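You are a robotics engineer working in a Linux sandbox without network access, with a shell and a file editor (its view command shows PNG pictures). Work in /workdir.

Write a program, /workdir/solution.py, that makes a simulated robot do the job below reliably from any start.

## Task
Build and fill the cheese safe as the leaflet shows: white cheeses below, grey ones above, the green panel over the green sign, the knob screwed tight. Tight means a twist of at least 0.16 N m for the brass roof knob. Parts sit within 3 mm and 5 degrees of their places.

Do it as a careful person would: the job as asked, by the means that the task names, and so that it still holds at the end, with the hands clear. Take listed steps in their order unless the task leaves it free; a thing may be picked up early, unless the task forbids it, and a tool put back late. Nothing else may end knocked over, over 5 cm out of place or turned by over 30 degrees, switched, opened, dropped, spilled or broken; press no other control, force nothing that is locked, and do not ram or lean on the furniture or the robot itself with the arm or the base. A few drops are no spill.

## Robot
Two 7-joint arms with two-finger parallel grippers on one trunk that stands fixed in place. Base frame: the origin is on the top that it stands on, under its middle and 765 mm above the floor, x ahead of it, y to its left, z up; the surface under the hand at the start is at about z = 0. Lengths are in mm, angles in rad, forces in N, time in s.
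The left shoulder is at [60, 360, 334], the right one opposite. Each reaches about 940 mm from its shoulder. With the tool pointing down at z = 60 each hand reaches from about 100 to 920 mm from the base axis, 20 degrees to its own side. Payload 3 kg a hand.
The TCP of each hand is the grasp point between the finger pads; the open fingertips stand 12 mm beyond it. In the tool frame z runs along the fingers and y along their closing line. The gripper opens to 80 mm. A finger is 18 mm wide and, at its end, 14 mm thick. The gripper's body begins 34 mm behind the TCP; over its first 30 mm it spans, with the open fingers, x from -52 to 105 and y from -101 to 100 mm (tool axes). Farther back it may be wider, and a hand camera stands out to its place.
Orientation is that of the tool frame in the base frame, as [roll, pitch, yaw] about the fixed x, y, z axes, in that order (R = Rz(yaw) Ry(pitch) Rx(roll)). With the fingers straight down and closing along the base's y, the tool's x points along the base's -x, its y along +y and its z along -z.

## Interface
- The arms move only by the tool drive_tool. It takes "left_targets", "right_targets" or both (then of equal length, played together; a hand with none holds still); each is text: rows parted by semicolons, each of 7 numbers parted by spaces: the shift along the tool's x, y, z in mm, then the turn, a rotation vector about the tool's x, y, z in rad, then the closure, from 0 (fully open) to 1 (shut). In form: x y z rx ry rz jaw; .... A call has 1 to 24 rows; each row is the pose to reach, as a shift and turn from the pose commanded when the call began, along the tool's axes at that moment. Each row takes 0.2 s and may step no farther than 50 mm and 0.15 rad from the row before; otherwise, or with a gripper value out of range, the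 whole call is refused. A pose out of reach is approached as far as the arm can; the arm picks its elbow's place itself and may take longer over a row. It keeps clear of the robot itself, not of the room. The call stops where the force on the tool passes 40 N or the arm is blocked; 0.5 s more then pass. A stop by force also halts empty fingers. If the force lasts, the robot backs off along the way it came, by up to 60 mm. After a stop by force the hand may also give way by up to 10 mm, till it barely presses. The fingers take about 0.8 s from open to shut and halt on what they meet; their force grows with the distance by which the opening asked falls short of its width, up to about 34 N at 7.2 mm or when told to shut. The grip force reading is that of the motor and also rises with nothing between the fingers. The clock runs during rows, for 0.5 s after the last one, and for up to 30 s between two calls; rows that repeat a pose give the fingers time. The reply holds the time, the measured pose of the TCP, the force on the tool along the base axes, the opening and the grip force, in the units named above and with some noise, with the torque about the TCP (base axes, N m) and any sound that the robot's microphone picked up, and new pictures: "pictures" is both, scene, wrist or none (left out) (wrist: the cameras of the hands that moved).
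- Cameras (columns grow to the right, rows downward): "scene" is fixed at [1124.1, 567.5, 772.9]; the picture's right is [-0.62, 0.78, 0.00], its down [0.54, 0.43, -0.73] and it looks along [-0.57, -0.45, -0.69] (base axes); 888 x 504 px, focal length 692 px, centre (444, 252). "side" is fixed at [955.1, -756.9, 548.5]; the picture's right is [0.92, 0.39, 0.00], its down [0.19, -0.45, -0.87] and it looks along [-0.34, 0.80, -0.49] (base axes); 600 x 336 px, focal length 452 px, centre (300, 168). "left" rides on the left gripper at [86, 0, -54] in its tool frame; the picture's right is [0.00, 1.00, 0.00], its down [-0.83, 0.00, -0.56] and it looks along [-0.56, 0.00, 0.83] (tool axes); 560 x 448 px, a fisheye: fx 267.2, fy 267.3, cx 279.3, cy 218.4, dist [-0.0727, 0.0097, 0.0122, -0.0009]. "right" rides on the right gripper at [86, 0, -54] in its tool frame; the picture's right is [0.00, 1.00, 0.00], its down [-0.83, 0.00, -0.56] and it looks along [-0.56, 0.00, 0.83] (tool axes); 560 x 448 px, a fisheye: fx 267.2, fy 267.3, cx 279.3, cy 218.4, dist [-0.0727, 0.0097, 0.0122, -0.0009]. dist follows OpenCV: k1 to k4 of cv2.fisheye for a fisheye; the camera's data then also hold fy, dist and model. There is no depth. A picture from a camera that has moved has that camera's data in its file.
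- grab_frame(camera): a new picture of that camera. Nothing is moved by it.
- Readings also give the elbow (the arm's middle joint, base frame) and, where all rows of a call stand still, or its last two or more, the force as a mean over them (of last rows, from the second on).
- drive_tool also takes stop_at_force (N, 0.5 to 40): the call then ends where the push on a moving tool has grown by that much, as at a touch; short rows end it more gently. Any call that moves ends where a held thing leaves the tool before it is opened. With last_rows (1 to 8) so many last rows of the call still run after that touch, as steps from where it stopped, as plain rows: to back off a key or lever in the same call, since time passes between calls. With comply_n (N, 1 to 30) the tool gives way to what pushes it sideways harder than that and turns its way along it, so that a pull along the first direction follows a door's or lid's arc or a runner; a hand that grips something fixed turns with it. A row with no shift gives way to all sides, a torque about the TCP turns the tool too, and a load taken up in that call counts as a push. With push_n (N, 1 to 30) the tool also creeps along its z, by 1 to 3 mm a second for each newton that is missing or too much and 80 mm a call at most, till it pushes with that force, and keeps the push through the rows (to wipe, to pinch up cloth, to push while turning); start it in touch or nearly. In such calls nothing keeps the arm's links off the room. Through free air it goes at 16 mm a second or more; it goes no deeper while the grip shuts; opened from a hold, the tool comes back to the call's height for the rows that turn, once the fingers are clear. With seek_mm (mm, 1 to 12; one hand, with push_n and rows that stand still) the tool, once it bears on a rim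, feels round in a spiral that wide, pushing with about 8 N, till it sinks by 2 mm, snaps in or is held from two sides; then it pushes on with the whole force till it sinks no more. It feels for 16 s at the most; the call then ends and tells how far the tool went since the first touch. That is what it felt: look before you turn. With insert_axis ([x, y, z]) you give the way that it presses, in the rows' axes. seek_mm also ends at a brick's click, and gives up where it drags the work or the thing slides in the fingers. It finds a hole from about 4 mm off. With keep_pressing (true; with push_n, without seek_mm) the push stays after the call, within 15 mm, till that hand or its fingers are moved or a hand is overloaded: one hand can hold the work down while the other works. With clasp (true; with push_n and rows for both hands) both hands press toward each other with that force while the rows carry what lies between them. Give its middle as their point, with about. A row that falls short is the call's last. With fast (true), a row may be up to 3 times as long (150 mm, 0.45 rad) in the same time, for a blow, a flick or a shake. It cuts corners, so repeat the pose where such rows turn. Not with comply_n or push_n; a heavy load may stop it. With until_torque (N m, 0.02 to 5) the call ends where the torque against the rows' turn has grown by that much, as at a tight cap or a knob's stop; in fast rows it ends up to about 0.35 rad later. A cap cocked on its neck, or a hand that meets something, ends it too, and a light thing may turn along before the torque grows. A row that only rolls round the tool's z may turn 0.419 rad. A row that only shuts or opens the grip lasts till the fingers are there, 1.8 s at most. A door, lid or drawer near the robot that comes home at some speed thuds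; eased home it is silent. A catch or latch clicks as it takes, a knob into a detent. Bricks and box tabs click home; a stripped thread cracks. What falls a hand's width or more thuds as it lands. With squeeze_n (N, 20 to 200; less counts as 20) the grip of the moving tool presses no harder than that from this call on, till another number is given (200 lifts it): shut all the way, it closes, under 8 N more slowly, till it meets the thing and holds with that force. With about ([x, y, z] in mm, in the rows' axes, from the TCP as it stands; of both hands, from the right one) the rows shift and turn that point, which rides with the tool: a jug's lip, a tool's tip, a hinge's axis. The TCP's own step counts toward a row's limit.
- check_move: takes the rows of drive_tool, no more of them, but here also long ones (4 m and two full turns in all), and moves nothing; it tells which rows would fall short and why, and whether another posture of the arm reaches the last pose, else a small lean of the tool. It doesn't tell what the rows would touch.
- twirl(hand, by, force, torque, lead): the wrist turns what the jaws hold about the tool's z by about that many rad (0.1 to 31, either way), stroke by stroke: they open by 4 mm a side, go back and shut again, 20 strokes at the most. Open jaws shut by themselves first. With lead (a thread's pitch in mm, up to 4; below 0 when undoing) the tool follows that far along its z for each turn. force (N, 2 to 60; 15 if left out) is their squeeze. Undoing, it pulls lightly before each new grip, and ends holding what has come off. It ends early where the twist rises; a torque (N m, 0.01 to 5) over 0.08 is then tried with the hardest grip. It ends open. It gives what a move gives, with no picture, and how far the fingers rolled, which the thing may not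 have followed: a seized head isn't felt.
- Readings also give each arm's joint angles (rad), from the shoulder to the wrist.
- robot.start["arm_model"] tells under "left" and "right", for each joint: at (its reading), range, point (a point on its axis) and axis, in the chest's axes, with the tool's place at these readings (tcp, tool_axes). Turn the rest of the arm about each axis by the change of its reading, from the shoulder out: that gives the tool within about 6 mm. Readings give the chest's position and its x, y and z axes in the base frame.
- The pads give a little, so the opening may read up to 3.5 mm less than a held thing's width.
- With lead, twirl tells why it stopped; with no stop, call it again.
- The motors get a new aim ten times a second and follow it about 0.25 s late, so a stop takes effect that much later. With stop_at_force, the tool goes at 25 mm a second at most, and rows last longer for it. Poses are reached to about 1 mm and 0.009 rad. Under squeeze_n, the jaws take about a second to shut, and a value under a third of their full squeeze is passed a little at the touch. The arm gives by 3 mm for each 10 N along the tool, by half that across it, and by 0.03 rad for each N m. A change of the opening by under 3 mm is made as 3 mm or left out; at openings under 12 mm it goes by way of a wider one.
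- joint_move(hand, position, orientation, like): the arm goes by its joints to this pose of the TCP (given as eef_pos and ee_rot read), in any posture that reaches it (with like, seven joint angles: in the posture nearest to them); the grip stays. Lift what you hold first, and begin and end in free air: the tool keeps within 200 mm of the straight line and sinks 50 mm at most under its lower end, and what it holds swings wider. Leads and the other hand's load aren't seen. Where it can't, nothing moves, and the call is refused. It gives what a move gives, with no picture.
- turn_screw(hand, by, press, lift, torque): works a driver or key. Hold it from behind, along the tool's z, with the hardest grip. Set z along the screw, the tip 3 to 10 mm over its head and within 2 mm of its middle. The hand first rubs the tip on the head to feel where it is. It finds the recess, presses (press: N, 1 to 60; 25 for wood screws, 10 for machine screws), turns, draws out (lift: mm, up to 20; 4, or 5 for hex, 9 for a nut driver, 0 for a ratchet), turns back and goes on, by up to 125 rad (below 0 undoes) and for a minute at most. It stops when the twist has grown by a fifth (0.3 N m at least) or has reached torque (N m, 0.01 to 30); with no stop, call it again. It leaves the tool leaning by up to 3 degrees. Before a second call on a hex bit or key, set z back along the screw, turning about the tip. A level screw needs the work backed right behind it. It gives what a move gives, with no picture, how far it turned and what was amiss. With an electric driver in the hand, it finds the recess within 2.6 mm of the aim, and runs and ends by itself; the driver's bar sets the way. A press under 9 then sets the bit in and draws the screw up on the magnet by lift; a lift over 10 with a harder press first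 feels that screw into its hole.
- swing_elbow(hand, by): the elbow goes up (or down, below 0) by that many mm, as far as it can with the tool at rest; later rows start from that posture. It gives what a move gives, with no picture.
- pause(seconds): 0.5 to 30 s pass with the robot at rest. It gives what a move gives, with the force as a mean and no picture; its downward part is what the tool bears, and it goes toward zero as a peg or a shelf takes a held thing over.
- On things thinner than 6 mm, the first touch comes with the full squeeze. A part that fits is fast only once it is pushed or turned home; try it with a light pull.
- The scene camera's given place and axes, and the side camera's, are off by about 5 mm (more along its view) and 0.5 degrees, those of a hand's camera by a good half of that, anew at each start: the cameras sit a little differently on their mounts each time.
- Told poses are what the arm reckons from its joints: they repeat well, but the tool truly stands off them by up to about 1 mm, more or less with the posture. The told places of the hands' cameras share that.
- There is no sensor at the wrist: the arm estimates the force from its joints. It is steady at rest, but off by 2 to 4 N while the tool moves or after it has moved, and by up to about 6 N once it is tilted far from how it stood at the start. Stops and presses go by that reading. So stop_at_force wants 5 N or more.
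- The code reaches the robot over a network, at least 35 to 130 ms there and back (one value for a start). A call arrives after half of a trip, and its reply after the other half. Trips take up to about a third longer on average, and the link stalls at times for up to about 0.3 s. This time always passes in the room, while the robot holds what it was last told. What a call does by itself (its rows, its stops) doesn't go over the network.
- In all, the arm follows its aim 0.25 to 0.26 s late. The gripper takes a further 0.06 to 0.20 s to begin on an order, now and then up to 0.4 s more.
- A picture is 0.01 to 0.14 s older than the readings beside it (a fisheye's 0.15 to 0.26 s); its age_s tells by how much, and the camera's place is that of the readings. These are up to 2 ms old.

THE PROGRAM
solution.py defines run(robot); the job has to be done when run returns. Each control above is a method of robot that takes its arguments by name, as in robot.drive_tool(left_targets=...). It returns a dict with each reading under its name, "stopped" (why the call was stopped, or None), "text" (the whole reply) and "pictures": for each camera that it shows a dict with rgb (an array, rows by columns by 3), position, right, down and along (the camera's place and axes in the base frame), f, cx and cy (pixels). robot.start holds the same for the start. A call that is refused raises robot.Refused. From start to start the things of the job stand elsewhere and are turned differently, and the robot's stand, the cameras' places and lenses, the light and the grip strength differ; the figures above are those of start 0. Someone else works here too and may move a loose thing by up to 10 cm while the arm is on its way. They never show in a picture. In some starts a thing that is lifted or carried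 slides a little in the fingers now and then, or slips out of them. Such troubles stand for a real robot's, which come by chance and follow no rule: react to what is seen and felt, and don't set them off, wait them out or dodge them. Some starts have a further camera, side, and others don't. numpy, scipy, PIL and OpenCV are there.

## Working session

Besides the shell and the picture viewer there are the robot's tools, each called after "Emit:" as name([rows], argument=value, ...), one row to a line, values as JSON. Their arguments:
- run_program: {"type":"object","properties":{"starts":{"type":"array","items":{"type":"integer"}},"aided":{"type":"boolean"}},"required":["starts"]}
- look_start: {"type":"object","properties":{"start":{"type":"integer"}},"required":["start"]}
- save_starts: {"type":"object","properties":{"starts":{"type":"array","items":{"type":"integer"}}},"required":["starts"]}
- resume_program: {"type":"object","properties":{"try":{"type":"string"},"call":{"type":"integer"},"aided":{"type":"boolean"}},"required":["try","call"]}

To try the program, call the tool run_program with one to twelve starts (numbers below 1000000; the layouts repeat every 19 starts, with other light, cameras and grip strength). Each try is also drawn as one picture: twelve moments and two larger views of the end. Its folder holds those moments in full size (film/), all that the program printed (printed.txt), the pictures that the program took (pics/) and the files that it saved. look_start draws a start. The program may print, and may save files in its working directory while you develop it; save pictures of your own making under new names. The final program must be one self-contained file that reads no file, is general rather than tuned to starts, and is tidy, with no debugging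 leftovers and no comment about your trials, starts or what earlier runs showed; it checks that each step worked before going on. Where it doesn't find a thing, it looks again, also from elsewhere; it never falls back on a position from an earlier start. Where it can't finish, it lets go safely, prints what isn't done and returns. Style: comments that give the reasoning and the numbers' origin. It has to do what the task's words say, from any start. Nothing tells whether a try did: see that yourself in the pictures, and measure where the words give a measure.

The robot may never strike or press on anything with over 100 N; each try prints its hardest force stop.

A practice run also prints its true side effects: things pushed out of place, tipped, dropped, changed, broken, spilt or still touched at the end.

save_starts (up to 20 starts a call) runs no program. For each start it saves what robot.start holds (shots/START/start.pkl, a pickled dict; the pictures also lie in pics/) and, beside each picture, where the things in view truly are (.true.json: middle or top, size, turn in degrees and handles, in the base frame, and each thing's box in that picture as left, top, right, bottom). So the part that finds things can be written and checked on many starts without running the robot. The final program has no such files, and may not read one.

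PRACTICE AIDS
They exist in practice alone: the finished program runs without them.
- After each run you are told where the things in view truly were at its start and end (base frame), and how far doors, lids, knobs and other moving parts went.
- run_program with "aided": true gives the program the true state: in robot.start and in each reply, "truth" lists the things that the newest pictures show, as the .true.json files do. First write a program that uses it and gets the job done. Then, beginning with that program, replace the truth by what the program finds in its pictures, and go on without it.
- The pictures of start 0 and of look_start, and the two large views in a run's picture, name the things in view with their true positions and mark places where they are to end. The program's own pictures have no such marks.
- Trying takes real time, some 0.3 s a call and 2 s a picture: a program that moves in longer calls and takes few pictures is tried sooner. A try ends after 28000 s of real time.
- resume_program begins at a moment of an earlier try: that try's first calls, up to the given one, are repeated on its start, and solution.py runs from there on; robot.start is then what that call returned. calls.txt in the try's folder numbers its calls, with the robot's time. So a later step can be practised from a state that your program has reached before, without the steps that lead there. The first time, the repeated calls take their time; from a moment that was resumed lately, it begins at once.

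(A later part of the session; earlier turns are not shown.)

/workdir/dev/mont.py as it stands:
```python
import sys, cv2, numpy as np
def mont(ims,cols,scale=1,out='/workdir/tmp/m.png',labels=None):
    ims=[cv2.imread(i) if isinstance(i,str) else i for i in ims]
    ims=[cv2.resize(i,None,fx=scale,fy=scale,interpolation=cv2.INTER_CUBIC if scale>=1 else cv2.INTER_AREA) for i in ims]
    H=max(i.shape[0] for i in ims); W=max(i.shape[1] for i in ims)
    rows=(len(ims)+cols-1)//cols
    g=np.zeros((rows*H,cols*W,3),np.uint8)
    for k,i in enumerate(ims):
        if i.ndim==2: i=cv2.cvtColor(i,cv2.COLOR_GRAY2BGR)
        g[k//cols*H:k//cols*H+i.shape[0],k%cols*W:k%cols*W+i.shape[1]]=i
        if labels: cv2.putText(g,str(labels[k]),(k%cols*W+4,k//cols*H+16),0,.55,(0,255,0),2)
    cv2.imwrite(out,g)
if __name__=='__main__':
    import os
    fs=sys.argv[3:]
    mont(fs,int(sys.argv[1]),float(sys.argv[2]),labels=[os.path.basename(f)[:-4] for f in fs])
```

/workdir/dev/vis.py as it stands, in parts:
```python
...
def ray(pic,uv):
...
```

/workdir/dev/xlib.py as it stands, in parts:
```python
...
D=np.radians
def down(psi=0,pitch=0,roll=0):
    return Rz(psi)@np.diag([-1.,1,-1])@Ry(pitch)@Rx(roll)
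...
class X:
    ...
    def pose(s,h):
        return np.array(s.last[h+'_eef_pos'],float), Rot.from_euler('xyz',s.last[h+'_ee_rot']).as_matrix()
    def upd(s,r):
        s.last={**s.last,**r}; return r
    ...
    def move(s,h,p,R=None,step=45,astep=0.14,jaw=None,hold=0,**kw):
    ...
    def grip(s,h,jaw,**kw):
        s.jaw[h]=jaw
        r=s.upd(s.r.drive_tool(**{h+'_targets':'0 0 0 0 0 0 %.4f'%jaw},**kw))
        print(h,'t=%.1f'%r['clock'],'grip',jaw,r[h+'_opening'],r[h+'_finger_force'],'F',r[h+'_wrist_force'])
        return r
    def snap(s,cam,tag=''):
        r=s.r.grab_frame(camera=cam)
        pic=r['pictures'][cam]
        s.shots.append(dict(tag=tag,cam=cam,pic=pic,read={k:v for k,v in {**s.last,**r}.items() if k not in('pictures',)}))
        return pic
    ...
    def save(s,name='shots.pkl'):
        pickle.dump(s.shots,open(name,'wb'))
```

View /workdir/tmp/m1.png

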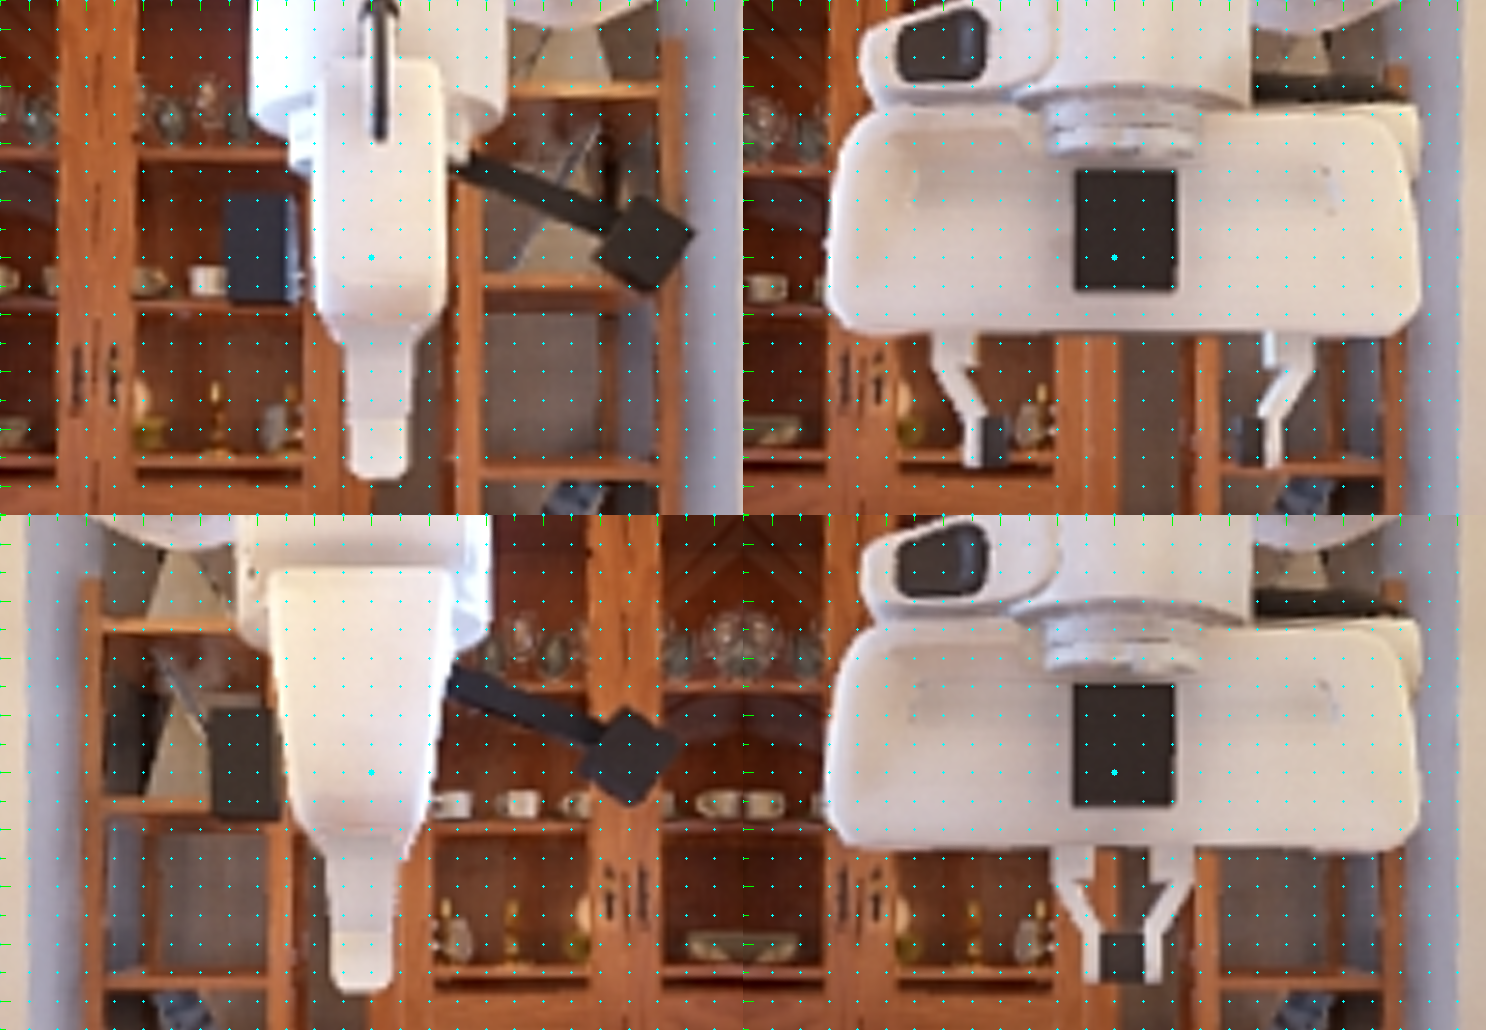

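View /workdir/tmp/m.png

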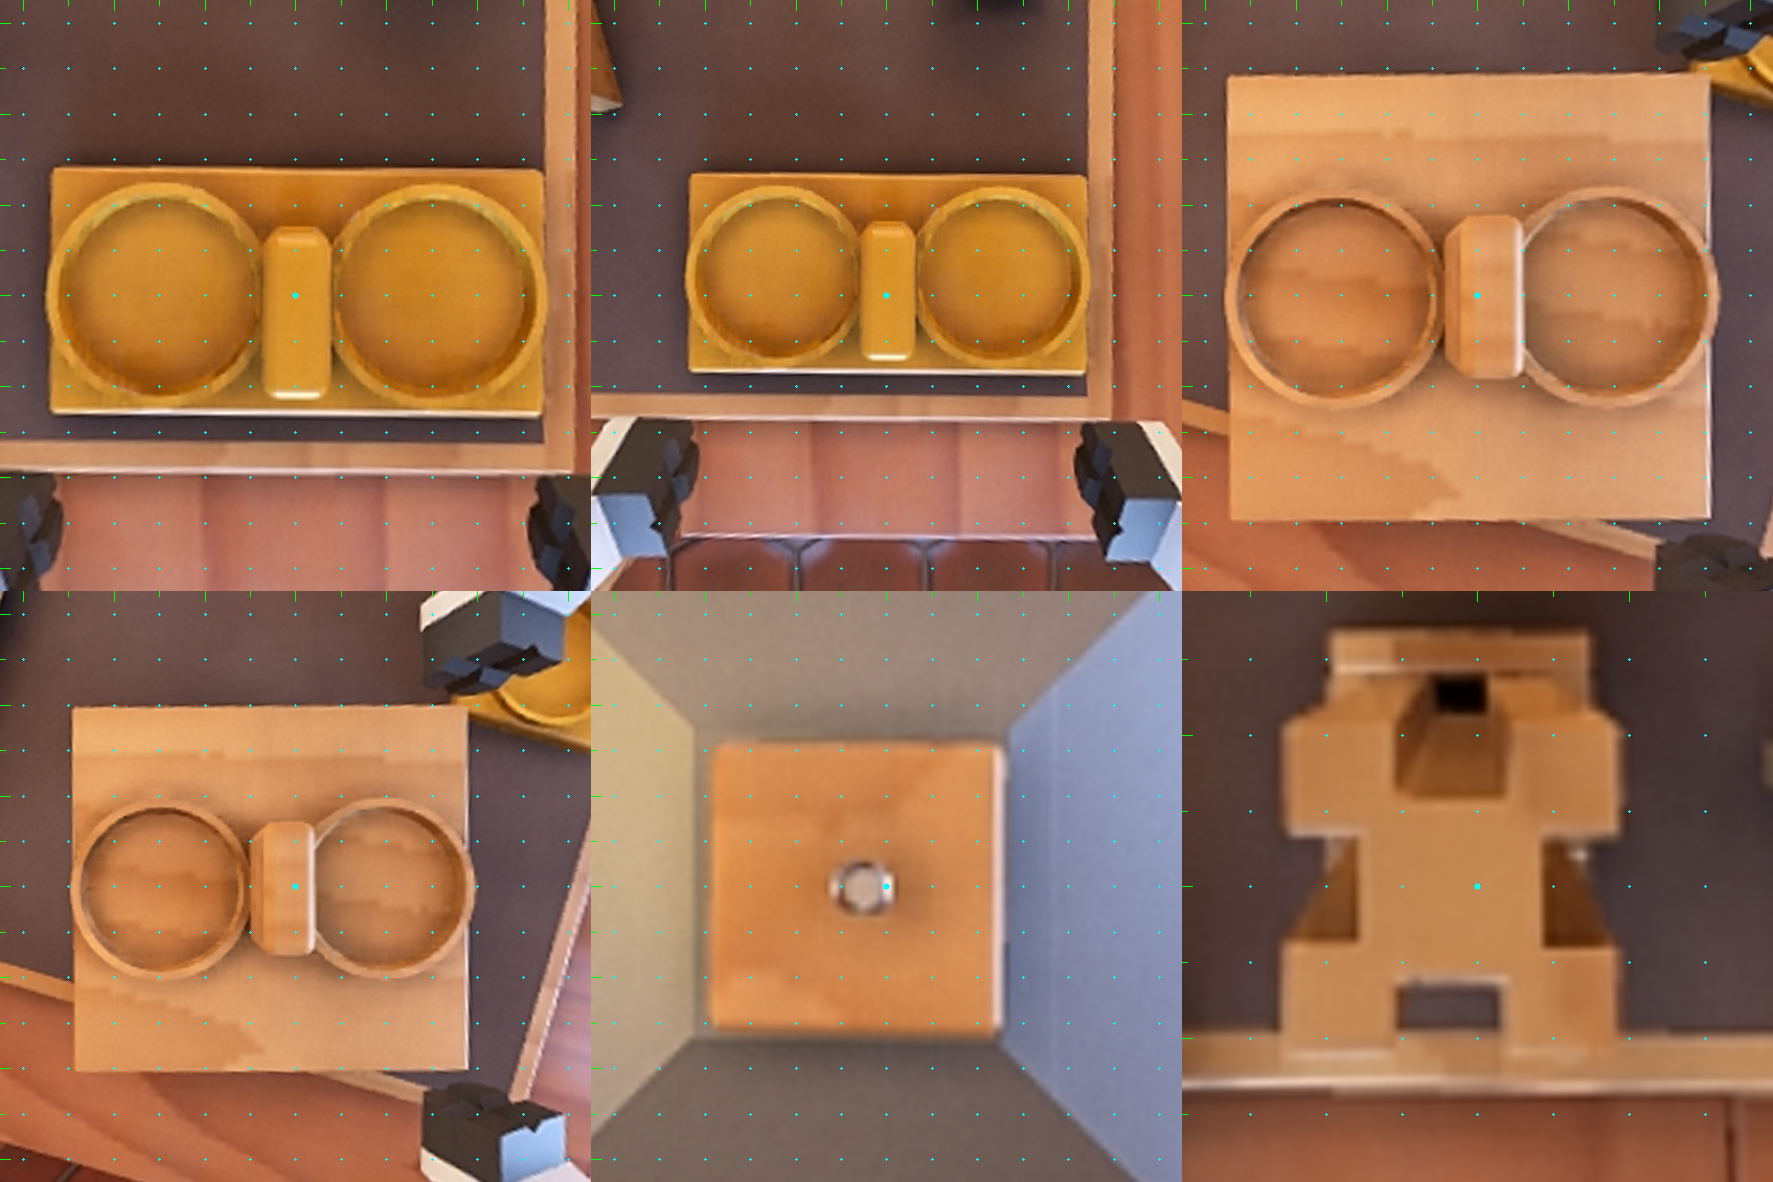

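```bash
mkdir -p /workdir/src && cd /workdir/src && cat > a_geometry.py <<'E'
import itertools

import cv2
import numpy as np
from scipy.spatial.transform import Rotation

rad = np.radians
UP = np.array([0.0, 0.0, 1.0])


# ---------------------------------------------------------------- geometry
# Poses are 4 x 4 matrices; lengths are in mm.

def shift(x=0.0, y=0.0, z=0.0):
    T = np.eye(4)
    T[:3, 3] = x, y, z
    return T


def turn(x=0.0, y=0.0, z=0.0):
    """The turn by this rotation vector."""
    T = np.eye(4)
    T[:3, :3] = Rotation.from_rotvec([x, y, z]).as_matrix()
    return T


def inv(T):
    out = np.eye(4)
    out[:3, :3] = T[:3, :3].T
    out[:3, 3] = -T[:3, :3].T @ T[:3, 3]
    return out


def carry(T, points):
    return np.asarray(points, float) @ T[:3, :3].T + T[:3, 3]


def rotvec(T):
    return Rotation.from_matrix(T[:3, :3]).as_rotvec()


def yaw_of(T):
    return np.arctan2(T[1, 0] - T[0, 1], T[0, 0] + T[1, 1])


def tilt_of(T):
    return np.arccos(np.clip(T[2, 2], -1, 1))


def wrap(angle, period=2 * np.pi):
    return (angle + period / 2) % period - period / 2


def unit(v):
    v = np.asarray(v, float)
    return v / (np.linalg.norm(v, axis=-1, keepdims=True) + 1e-12)


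def nudged(T, step, about):
    """T after a shift step[:3] and a turn step[3:] about a point, both in base axes."""
    return shift(*(about + step[:3])) @ turn(*step[3:]) @ shift(*-about) @ T


def apart(A, B):
    """Distance and angle between two poses."""
    return np.linalg.norm(A[:3, 3] - B[:3, 3]), np.linalg.norm(rotvec(inv(A) @ B))


def between(A, B, share):
    out = A @ turn(*rotvec(inv(A) @ B) * share)
    out[:3, 3] = A[:3, 3] + share * (B[:3, 3] - A[:3, 3])
    return out


def rectangle(width, depth, x=0.0, y=0.0):
    return np.array([[-1, -1], [1, -1], [1, 1], [-1, 1]]) * [width / 2, depth / 2] + [x, y]


def polygon(radius, corners, x=0.0, phase=0.0):
    a = phase + np.arange(corners) * 2 * np.pi / corners
    return np.c_[x + radius * np.cos(a), radius * np.sin(a)]


def at_height(outline, z):
    return np.c_[outline, np.full(len(outline), float(z))]


class Solid:
    """A convex body between two outlines with matching corners, kept as its face planes."""

    def __init__(self, lower, upper):
        lower, upper = np.asarray(lower, float), np.asarray(upper, float)
        self.corners = np.vstack([lower, upper])
        self.middle = self.corners.mean(0)
        self.radius = np.linalg.norm(self.corners - self.middle, axis=1).max()
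        self.lower, self.upper = lower, upper
        along = np.roll(lower, -1, 0) - lower
        caps = [np.cross(o[1] - o[0], o[2] - o[1]) for o in (lower, upper)]
        normals = unit(np.vstack([np.cross(along, upper - lower)] + caps))
        on = np.vstack([lower, lower[0], upper[0]])
        self.normals = normals * np.sign(((on - self.middle) * normals).sum(1))[:, None]
        self.offsets = (on * self.normals).sum(1)

    def distance(self, points):
        """Distance from the body (a lower bound beyond its edges), below 0 inside."""
        return (points @ self.normals.T - self.offsets).max(-1)

    def blocks(self, points, eye, grow):
        """Which of the sight lines from the points to the eye pass through the body."""
        start = points @ self.normals.T - self.offsets - grow
        rate = (eye - points) @ self.normals.T
        rate[np.abs(rate) < 1e-9] = 1e-9
        t = -start / rate
        enter = np.where(rate < 0, t, 0).max(1).clip(0)
        leave = np.where(rate > 0, t, 1).min(1).clip(None, 1)
        return enter < leave

    def skin(self, gap):
        """Points all over the surface, about gap apart."""
        def line(a, b):
            return np.linspace(a, b, int(np.linalg.norm(b - a, axis=-1).max() / gap) + 2)
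        quads = [(self.lower[k - 1], self.lower[k], self.upper[k - 1], self.upper[k])
                 for k in range(len(self.lower))]
        for cap in (self.lower, self.upper):
            quads += [(cap[k], cap[k + 1], cap[-1 - k], cap[-2 - k])
                      for k in range(len(cap) // 2 - 1)]
        sheets = []
        for a, b, c, d in quads:
            sides = line(np.array([a, c]), np.array([b, d]))
            sheets.append(line(sides[:, 0], sides[:, 1]).reshape(-1, 3))
        return np.unique(np.vstack(sheets).round(2), axis=0)


def prism(outline, low, high):
    return Solid(at_height(outline, low), at_height(outline, high))


def box(x0, x1, y0, y1, z0, z1):
    return prism(rectangle(x1 - x0, y1 - y0, (x0 + x1) / 2, (y0 + y1) / 2), z0, z1)


E
cd /workdir; cat > tmp/t.py <<'E'
import sys; sys.path.insert(0,'/workdir/dev')
from vis import *
import os
ims=[]
for i in range(19):
    if not os.path.exists(f'/workdir/shots/{i}/start.pkl'): continue
    s=pickle.load(open(f'/workdir/shots/{i}/start.pkl','rb'))
    o=[]
    for h in ('left','right'):
        p=s['pictures'][h]; R=Rot.from_euler('xyz',s[h+'_ee_rot']).as_matrix()
        o.append((R.T@(p['position']-s[h+'_eef_pos']), R.T@p['along']*100, R.T@p['right']*100))
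        if i<9: ims.append(p['rgb'][270:360,130:430,::-1].copy())
    if i<8: print(i,*o[0],*o[1],p['f'],p['cx'],p['cy'])
mont(ims,3,1.6)
E
python3 tmp/t.py
```

```text
0 [ 85.1   0.2 -54.9] [-56.34   0.12  82.62] [ -0.09 100.    -0.2 ] [ 87.2   -0.17 -54.8 ] [-56.33   0.1   82.63] [ -0.3  100.    -0.33] 267.2 279.3 218.4
1 [ 87.     0.12 -55.3 ] [-56.25   0.02  82.68] [  0.06 100.     0.01] [ 85.1    0.12 -54.8 ] [-56.3    0.13  82.64] [  0.22 100.    -0.01] 267.2 279.3 218.4
2 [ 85.4    0.41 -55.2 ] [-56.3   -0.03  82.64] [ -0.07 100.    -0.01] [ 86.9   -0.68 -54.7 ] [-56.3    0.06  82.64] [  0.04 100.    -0.05] 267.2 279.3 218.4
3 [ 85.31  -0.3  -55.33] [-56.3   -0.26  82.66] [ -0.04 100.     0.28] [ 87.51   0.43 -54.33] [-56.36  -0.16  82.61] [ -0.15 100.     0.09] 267.2 279.3 218.4
4 [ 86.11  -1.29 -55.03] [-56.32   0.12  82.63] [  0.06 100.    -0.11] [ 86.7    1.06 -54.8 ] [-56.22   0.01  82.7 ] [ -0.03 100.    -0.03] 267.2 279.3 218.4
5 [ 86.6   -0.47 -54.9 ] [-56.27   0.06  82.67] [ -0.06 100.    -0.11] [ 85.7    0.78 -54.4 ] [-56.32  -0.17  82.63] [ -0.27 100.     0.03] 267.2 279.3 218.4
6 [ 85.8  -0.7 -55.3] [-56.15   0.27  82.76] [  0.14 100.    -0.23] [ 86.8    0.66 -55.  ] [-56.09   0.17  82.79] [  0.09 100.    -0.14] 267.2 279.3 218.4
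7 [ 85.4    0.02 -55.  ] [-56.18  -0.06  82.73] [ -0.1  100.    -0.02] [ 87.1   -0.67 -54.5 ] [-56.23  -0.06  82.7 ] [ -0.11 100.     0.  ] 267.2 279.3 218.4
```

View /workdir/tmp/m.png

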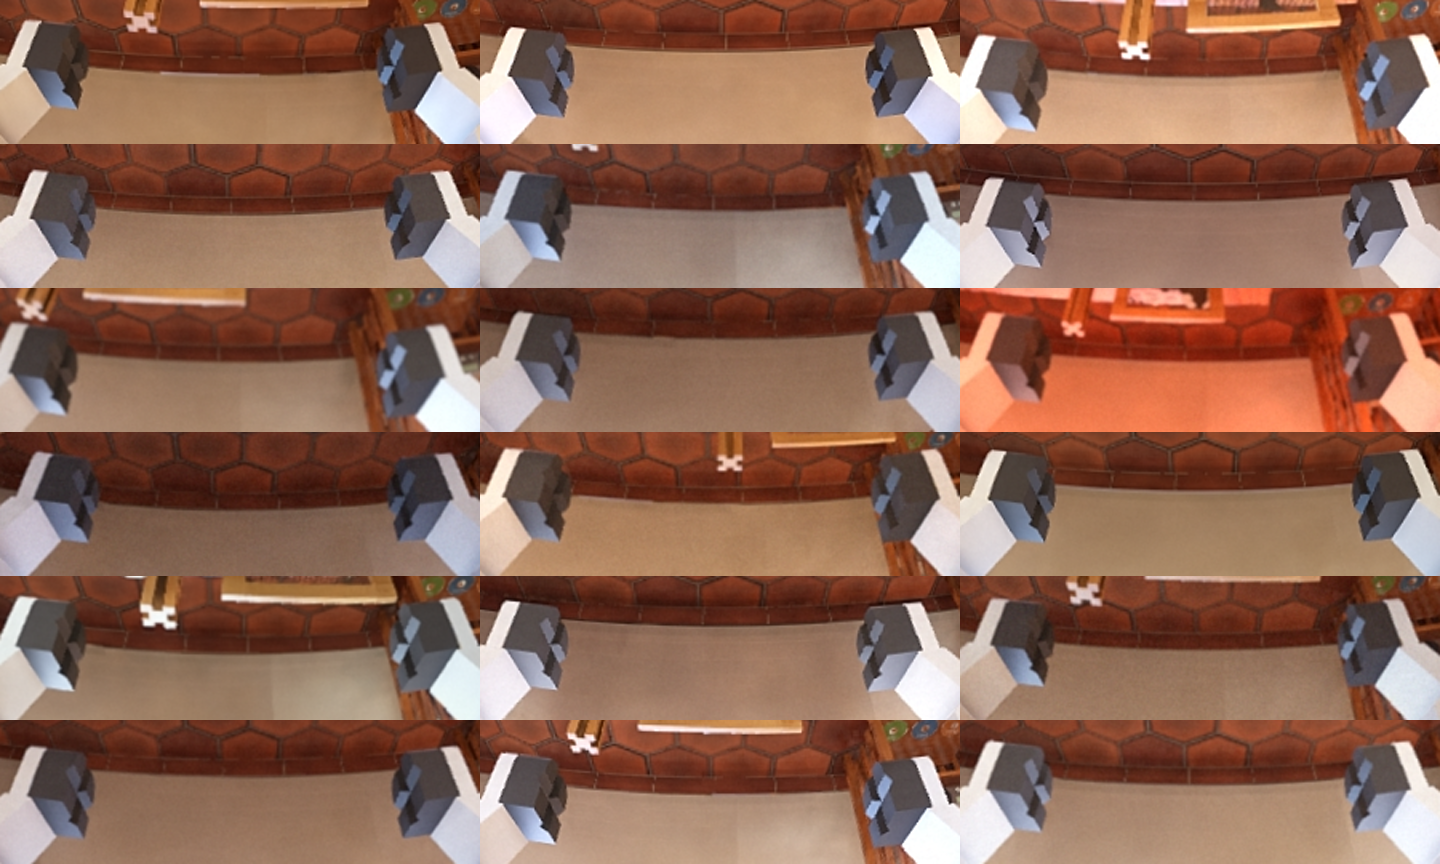

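```bash
cd /workdir; cat > tmp/t.py <<'E'
import sys; sys.path.insert(0,'/workdir/dev')
from vis import *
S=pickle.load(open('/workdir/runs/002_start0/shots.pkl','rb'))
for s in S[::2]:
    h=s['cam']
    if h not in('left','right'): continue
    p=s['pic']; r=s['read']; R=Rot.from_euler('xyz',r[h+'_ee_rot']).as_matrix()
    print(h,R.T@(p['position']-r[h+'_eef_pos']), R.T@p['along']*100, R.T@p['right']*100)
E
python3 tmp/t.py
cat > dev/e3.py <<'E'
def run(robot):
    x=X(robot)
    x.move('left',[450,450,330],down(0))
    x.move('right',[540,0,150],down(0),hold=2)
    def raw(d,n=1):
        p0,R0=x.pose('right'); dd=R0.T@np.array(d,float)
        r=x.upd(robot.drive_tool(right_targets='; '.join(['%.3f %.3f %.3f 0 0 0 0'%tuple(dd)]*n)))
        p1,R1=x.pose('right'); print('  step',d,'moved',p1-p0,np.degrees(Rot.from_matrix(R1@R0.T).as_rotvec()),'at',p1)
    raw([0,0,0],5)
    for d in [[.3,0,0]]*5+[[-.3,0,0]]*5+[[0,.3,0]]*5+[[0,-.3,0]]*5+[[0,0,-2]]*4+[[0,0,2]]*2+[[0,0,-10]]*2: raw(d)
    raw([0,0,0],10)
    # roof
    x.move('right',[380,-273,150],down(D(-4)))
    x.move('right',[380,-273,100],down(D(-4)),jaw=.35,hold=2); x.snap('right','roofpre')
    x.move('right',[380,-273,58],down(D(-4)),stop_at_force=8); x.snap('right','roofpre')
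    x.grip('right',1)
    x.move('right',[380,-273,100],down(D(-4)),step=20,hold=2); x.snap('right','roofheld')
    x.move('right',[480,-273,250],down(D(0)),hold=2)
    x.move('right',[580,-80,330],down(D(0),0,D(-45)),hold=2); x.snap('right','roofheld')
    print(x.last['text'])
    x.move('left',[600,300,300],down(D(-90),0))
    x.move('left',[600,170,290],down(D(-90),D(-65)),hold=2); x.snap('left','under')
    x.move('left',[600,130,240],down(D(-90),D(-70)),hold=2); x.snap('left','under')
    x.move('right',[580,-80,330],down(D(0),0,D(-70)),hold=2); x.snap('left','under')
    x.move('right',[580,-80,300],down(D(0),0,D(-10)),hold=2); x.snap('left','under')
    x.snap('scene')
    x.move('right',[480,-273,250],down(D(0)))
    x.move('right',[380,-273,100],down(D(-4)))
    x.move('right',[380,-273,56],down(D(-4)),stop_at_force=6)
    x.grip('right',.3)
    x.move('right',[380,-273,150],down(D(-4)))
    # knob
    x.move('right',[590,-180,150],down(0),jaw=0)
    x.move('right',[590,-180,80],down(0),hold=2); x.snap('right','knobpre')
    x.move('right',[590,-180,80],down(D(60)),hold=2); x.snap('right','knobpre')
    x.save()
E
cat dev/xlib.py dev/e3.py > solution.py
cat > tmp/t2.py <<'E'
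import sys; sys.path.insert(0,'/workdir/dev')
from vis import *
S=pickle.load(open('/workdir/runs/003_start0/shots.pkl','rb'))
A=np.zeros((3,3)); b=np.zeros(3)
for i,uv in ((0,(346,37)),(1,(374,37)),(2,(303,299)),(3,(299,277))):
    d=ray(S[i]['pic'],np.array(uv,float)); M=np.eye(3)-np.outer(d,d); A+=M; b+=M@S[i]['pic']['position']
print(np.linalg.solve(A,b))
E
python3 tmp/t2.py
```

```text
right [ 85.24   0.59 -55.03] [-56.08  -0.2   82.79] [ -0.24 100.     0.07]
right [ 86.9    0.73 -54.6 ] [-56.48  -0.22  82.52] [ -0.13 100.01   0.18]
right [ 85.66  -1.13 -54.73] [-56.03   0.06  82.83] [ -0.11 100.    -0.14]
right [ 86.49   1.25 -54.64] [-56.51  -0.04  82.51] [ -0.03 100.     0.03]
right [ 86.51   0.87 -54.73] [-56.48  -0.06  82.52] [ -0.07 100.     0.03]
right [ 86.82   0.9  -54.75] [-56.46  -0.25  82.53] [ -0.22 100.     0.15]
right [ 86.67   0.6  -54.84] [-56.44  -0.14  82.54] [ -0.02 100.     0.15]
right [ 86.59   1.02 -54.67] [-56.4   -0.08  82.59] [ -0.07 100.     0.07]
left [ 86.32   1.12 -55.33] [-56.     0.08  82.85] [ -0.15 100.    -0.2 ]
left [ 85.2   -0.05 -55.1 ] [-56.25   0.12  82.68] [ -0.09 100.    -0.21]
[ 583.81 -163.34   31.15]
```

Emit:
run_program(starts=[0])

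```text
start 0: the program ran to its end; ended at 70 s after 63 calls; force stops 0; side effects: none; picture: runs/004_start0/film.png
truly, at the start (base frame, mm): cheese safe base middle [538.0, 58.0, 14.0], turned 81.0 degrees; goat cheese dish middle [674.0, -198.0, 26.0], turned 89.0 degrees; cheese safe shelf middle [590.0, -337.0, 48.0], turned 15.0 degrees; white goat cheese middle [727.0, 245.0, 19.0], turned -154.0 degrees; white goat cheese middle [524.0, 248.0, 19.0], turned 89.0 degrees; ash goat cheese middle [604.0, 246.0, 19.0], turned 89.0 degrees; ash goat cheese middle [433.0, 206.0, 17.0], turned -44.0 degrees; grooved corner post middle [685.0, 304.0, 66.0], turned 89.0 degrees; grooved corner post middle [605.0, 306.0, 66.0], turned 89.0 degrees; grooved corner post middle [525.0, 308.0, 66.0], turned 89.0 degrees; grooved corner post middle [445.0, 310.0, 66.0], turned 89.0 degrees; plain gauze panel middle [447.0, 413.0, 55.0], turned 89.0 degrees; plain gauze panel middle [527.0, 412.0, 55.0], turned 89.0 degrees; plain gauze panel middle [687.0, 408.0, 55.0], turned 89.0 degrees; green gauze panel middle [607.0, 410.0, 55.0], turned 89.0 degrees; cheese safe roof middle [380.0, -273.0, 35.0], turned -4.0 degrees
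truly, at the end (base frame, mm): cheese safe base middle [538.0, 58.0, 14.0], turned 81.0 degrees; goat cheese dish middle [674.0, -198.0, 26.0], turned 89.0 degrees; cheese safe shelf middle [590.0, -337.0, 48.0], turned 15.0 degrees; white goat cheese middle [727.0, 245.0, 19.0], turned -154.0 degrees; white goat cheese middle [524.0, 248.0, 19.0], turned 89.0 degrees; ash goat cheese middle [604.0, 246.0, 19.0], turned 89.0 degrees; ash goat cheese middle [433.0, 206.0, 17.0], turned -44.0 degrees; grooved corner post middle [685.0, 304.0, 66.0], turned 89.0 degrees; grooved corner post middle [605.0, 306.0, 66.0], turned 89.0 degrees; grooved corner post middle [525.0, 308.0, 66.0], turned 89.0 degrees; grooved corner post middle [445.0, 310.0, 66.0], turned 89.0 degrees; plain gauze panel middle [447.0, 413.0, 55.0], turned 89.0 degrees; plain gauze panel middle [527.0, 412.0, 55.0], turned 89.0 degrees; plain gauze panel middle [687.0, 408.0, 55.0], turned 89.0 degrees; green gauze panel middle [607.0, 410.0, 55.0], turned 89.0 degrees; cheese safe roof middle [380.0, -272.0, 35.0], turned -4.0 degrees
-0.1  0.3  0.6] [ 0.01 -0.29  0.13] F [-0.8, -1.3, 0.9] open 52.1 0.2
right t=36.9 grip 1 33.6 33.6 F [-1.1, -1.5, 1.5]
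right t=38.5 err [ 0.8 -0.1 -0.5] [0.11 0.28 0.07] F [1.1, -1.9, 0.7] open 33.6 33.7
right t=40.5 err [-0.9 -0.1  0. ] [-0.09  0.   -0.09] F [1.5, 0.0, -0.6] open 33.6 34.1
right t=42.8 err [-0.2  0.4  0.6] [ 0.07 -0.23  0.21] F [1.3, -0.4, -2.2] open 33.6 34.0
clock: 42.8
left_eef_pos: [449.6, 449.8, 329.7]
left_ee_rot: [-3.141, 0.0, 3.14]
left_wrist_force: [1.9, -1.9, -1.1]
left_mean force: [1.88, -1.87, -1.03]
left_wrist_torque: [0.31, 0.02, -0.1]
left_opening: 80.1
left_finger_force: 0.1
left_joint angles: [-0.127, -0.452, -0.093, 2.536, -0.047, 1.054, -0.188]
left_elbow: [-4.2, 360.0, 654.0]
right_eef_pos: [579.8, -79.6, 330.6]
right_ee_rot: [2.355, 0.004, -3.138]
right_wrist_force: [1.3, -0.4, -2.2]
right_mean force: [1.11, -0.02, -2.05]
right_wrist_torque: [-0.19, 0.26, 0.28]
right_opening: 33.6
right_finger_force: 34.0
right_joint angles: [0.349, 0.051, -0.017, 2.129, 0.983, 0.937, -0.278]
right_elbow: [152.9, -328.2, 644.9]
right joints allow a turn about the tool's z of: [2.269, -3.316]
chest position: [0.1, -0.0, 334.1]
chest axes: [[1.0, 0.0, 0.0], [0.0, 1.0, 0.0], [0.0, 0.0, 1.0]]
left t=45.9 err [ 1.2  0.6 -0.4] [0.11 0.26 0.18] F [-0.4, 1.8, -1.9] open 80.1 0.0
left t=48.6 err [-1.  0.  1.] [-0.03 -0.43  0.12] F [3.7, -1.1, -4.1] open 80.1 0.1
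left t=50.1 err [ 0.3 -0.4 -0.2] [-0.07 -0.13 -0.03] F [3.9, -2.3, -3.5] open 80.1 0.0
right t=51.9 err [ 0.1  0.1 -0.1] [-0.29  0.11 -0.09] F [2.1, 0.2, -3.7] open 33.6 34.4
right t=54.6 err [ 0.2 -0.2 -0.4] [ 0.4  -0.11  0.32] F [1.0, -1.6, -1.5] open 33.6 34.3
right t=57.1 err [-0.8  0.6  1.5] [-0.15  0.17 -0.49] F [-0.1, -1.2, 0.2] open 33.6 34.0
right t=58.8 err [-0.1  0.  -0.4] [-0.01  0.17  0.01] F [-0.3, -1.8, -0.8] open 33.6 33.4
STOPPED stopped in row 1 (right hand): the force on the tool changed by as much as was asked; the commanded pose now lies on the row's line, as far along as the tool got
right t=61.4 err [-0.1  0.   2.5] [-0.11 -0.22  0.01] F [-0.9, -1.1, -1.9] open 33.3 34.1
right t=63.3 grip 0.3 56.3 0.0 F [-0.1, -1.1, -0.2]
right t=64.4 err [-0.5 -0.1  0.4] [-0.03  0.12  0.01] F [0.0, -1.5, 0.0] open 56.3 0.1
right t=66.4 err [ 0.8  0.5 -0.4] [0.21 0.11 0.21] F [0.9, -1.3, 1.0] open 80.1 0.1
right t=67.8 err [-0.1 -0.3  0. ] [-0.21 -0.11  0.09] F [1.3, -0.9, 0.3] open 80.1 0.1
right t=70.4 err [ 0.2 -0.3  0.3] [-0.14 -0.02 -0.21] F [-0.2, -0.5, 0.2] open 80.1 0.0
```

```bash
cd /workdir; head -36 runs/004_start0/printed.txt; cat > tmp/t.py <<'E'
import sys; sys.path.insert(0,'/workdir/dev')
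from vis import *
S=pickle.load(open('/workdir/runs/004_start0/shots.pkl','rb'))
print([(i,s['tag']) for i,s in enumerate(S)])
mont([S[i]['pic']['rgb'][...,::-1].copy() for i in (1,2,5,6,7,9)],3,1,'/workdir/tmp/m.png')
E
python3 tmp/t.py
```

```text
left t=1.4 err [-0.6 -0.5 -0.3] [-0.09 -0.23 -0.09] F [1.3, -1.7, -1.4] open 80.1 0.1
right t=3.7 err [0.5 0.1 0.3] [-0.02 -0.    0.03] F [0.6, -1.7, 0.5] open 80.1 0.2
  step [0, 0, 0] moved [-0.1  0.  -0.1] [-0.    0.   -0.13] at [540.4   0.1 150.2]
  step [0.3, 0, 0] moved [0. 0. 0.] [0. 0. 0.] at [540.4   0.1 150.2]
  step [0.3, 0, 0] moved [0.1 0.  0. ] [0. 0. 0.] at [540.5   0.1 150.2]
  step [0.3, 0, 0] moved [-0.1  0.   0. ] [0. 0. 0.] at [540.4   0.1 150.2]
  step [0.3, 0, 0] moved [ 0.7  0.7 -0.4] [0. 0. 0.] at [541.1   0.8 149.8]
  step [0.3, 0, 0] moved [ 0.7 -0.9  0.2] [0. 0. 0.] at [541.8  -0.1 150. ]
  step [-0.3, 0, 0] moved [-0.1  0.1  0. ] [0. 0. 0.] at [541.7  -0.  150. ]
  step [-0.3, 0, 0] moved [0. 0. 0.] [0. 0. 0.] at [541.7  -0.  150. ]
  step [-0.3, 0, 0] moved [-0.5  0.9  0. ] [ 0.   -0.    0.13] at [541.2   0.9 150. ]
  step [-0.3, 0, 0] moved [-0.9 -0.8 -0.1] [-0.    0.   -0.13] at [540.3   0.1 149.9]
  step [-0.3, 0, 0] moved [0. 0. 0.] [0. 0. 0.] at [540.3   0.1 149.9]
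  step [0, 0.3, 0] moved [0. 0. 0.] [0. 0. 0.] at [540.3   0.1 149.9]
  step [0, 0.3, 0] moved [0. 0. 0.] [0. 0. 0.] at [540.3   0.1 149.9]
  step [0, 0.3, 0] moved [-0.7  1.1  0.1] [ 0.   -0.    0.13] at [539.6   1.2 150. ]
  step [0, 0.3, 0] moved [ 1.   0.4 -0.2] [-0.    0.   -0.13] at [540.6   1.6 149.8]
  step [0, 0.3, 0] moved [-0.2 -0.2  0.2] [0. 0. 0.] at [540.4   1.4 150. ]
  step [0, -0.3, 0] moved [ 0.   0.1 -0.1] [0. 0. 0.] at [540.4   1.5 149.9]
  step [0, -0.3, 0] moved [0. 0. 0.] [0. 0. 0.] at [540.4   1.5 149.9]
  step [0, -0.3, 0] moved [ 0.  -0.1  0. ] [0. 0. 0.] at [540.4   1.4 149.9]
  step [0, -0.3, 0] moved [-0.2 -1.2  0.1] [0. 0. 0.] at [540.2   0.2 150. ]
  step [0, -0.3, 0] moved [-0.1  0.1  0. ] [ 0.   -0.    0.13] at [540.1   0.3 150. ]
  step [0, 0, -2] moved [ 0.  -0.2 -1.6] [-0.    0.   -0.13] at [540.1   0.1 148.4]
  step [0, 0, -2] moved [-0.1  0.  -2.2] [0. 0. 0.] at [540.    0.1 146.2]
  step [0, 0, -2] moved [ 0.1  0.1 -2.2] [0. 0. 0.] at [540.1   0.2 144. ]
  step [0, 0, -2] moved [ 0.1 -0.1 -1.7] [0. 0. 0.] at [540.2   0.1 142.3]
  step [0, 0, 2] moved [-0.1 -0.1  2.1] [0. 0. 0.] at [540.1  -0.  144.4]
  step [0, 0, 2] moved [-0.1  0.2  1.7] [0. 0. 0.] at [540.    0.2 146.1]
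  step [0, 0, -10] moved [ 0.3  0.  -9.2] [0. 0. 0.] at [540.3   0.2 136.9]
  step [0, 0, -10] moved [  0.    0.2 -10. ] [0. 0. 0.] at [540.3   0.4 126.9]
  step [0, 0, 0] moved [-0.1  0.   0.2] [0. 0. 0.] at [540.2   0.4 127.1]
right t=32.0 err [-0.3  0.1 -1.3] [0.21 0.1  0.18] F [-1.3, -0.5, 1.3] open 80.1 0.1
right t=33.4 err [ 0.1 -0.5 -0.1] [-0.32  0.02 -0.39] F [0.0, -0.6, 0.1] open 52.1 0.2
right t=35.7 err [-0.1  0.3  0.6] [ 0.01 -0.29  0.13] F [-0.8, -1.3, 0.9] open 52.1 0.2
right t=36.9 grip 1 33.6 33.6 F [-1.1, -1.5, 1.5]
[(0, 'roofpre'), (1, 'roofpre'), (2, 'roofheld'), (3, 'roofheld'), (4, 'under'), (5, 'under'), (6, 'under'), (7, 'under'), (8, ''), (9, 'knobpre'), (10, 'knobpre')]
```

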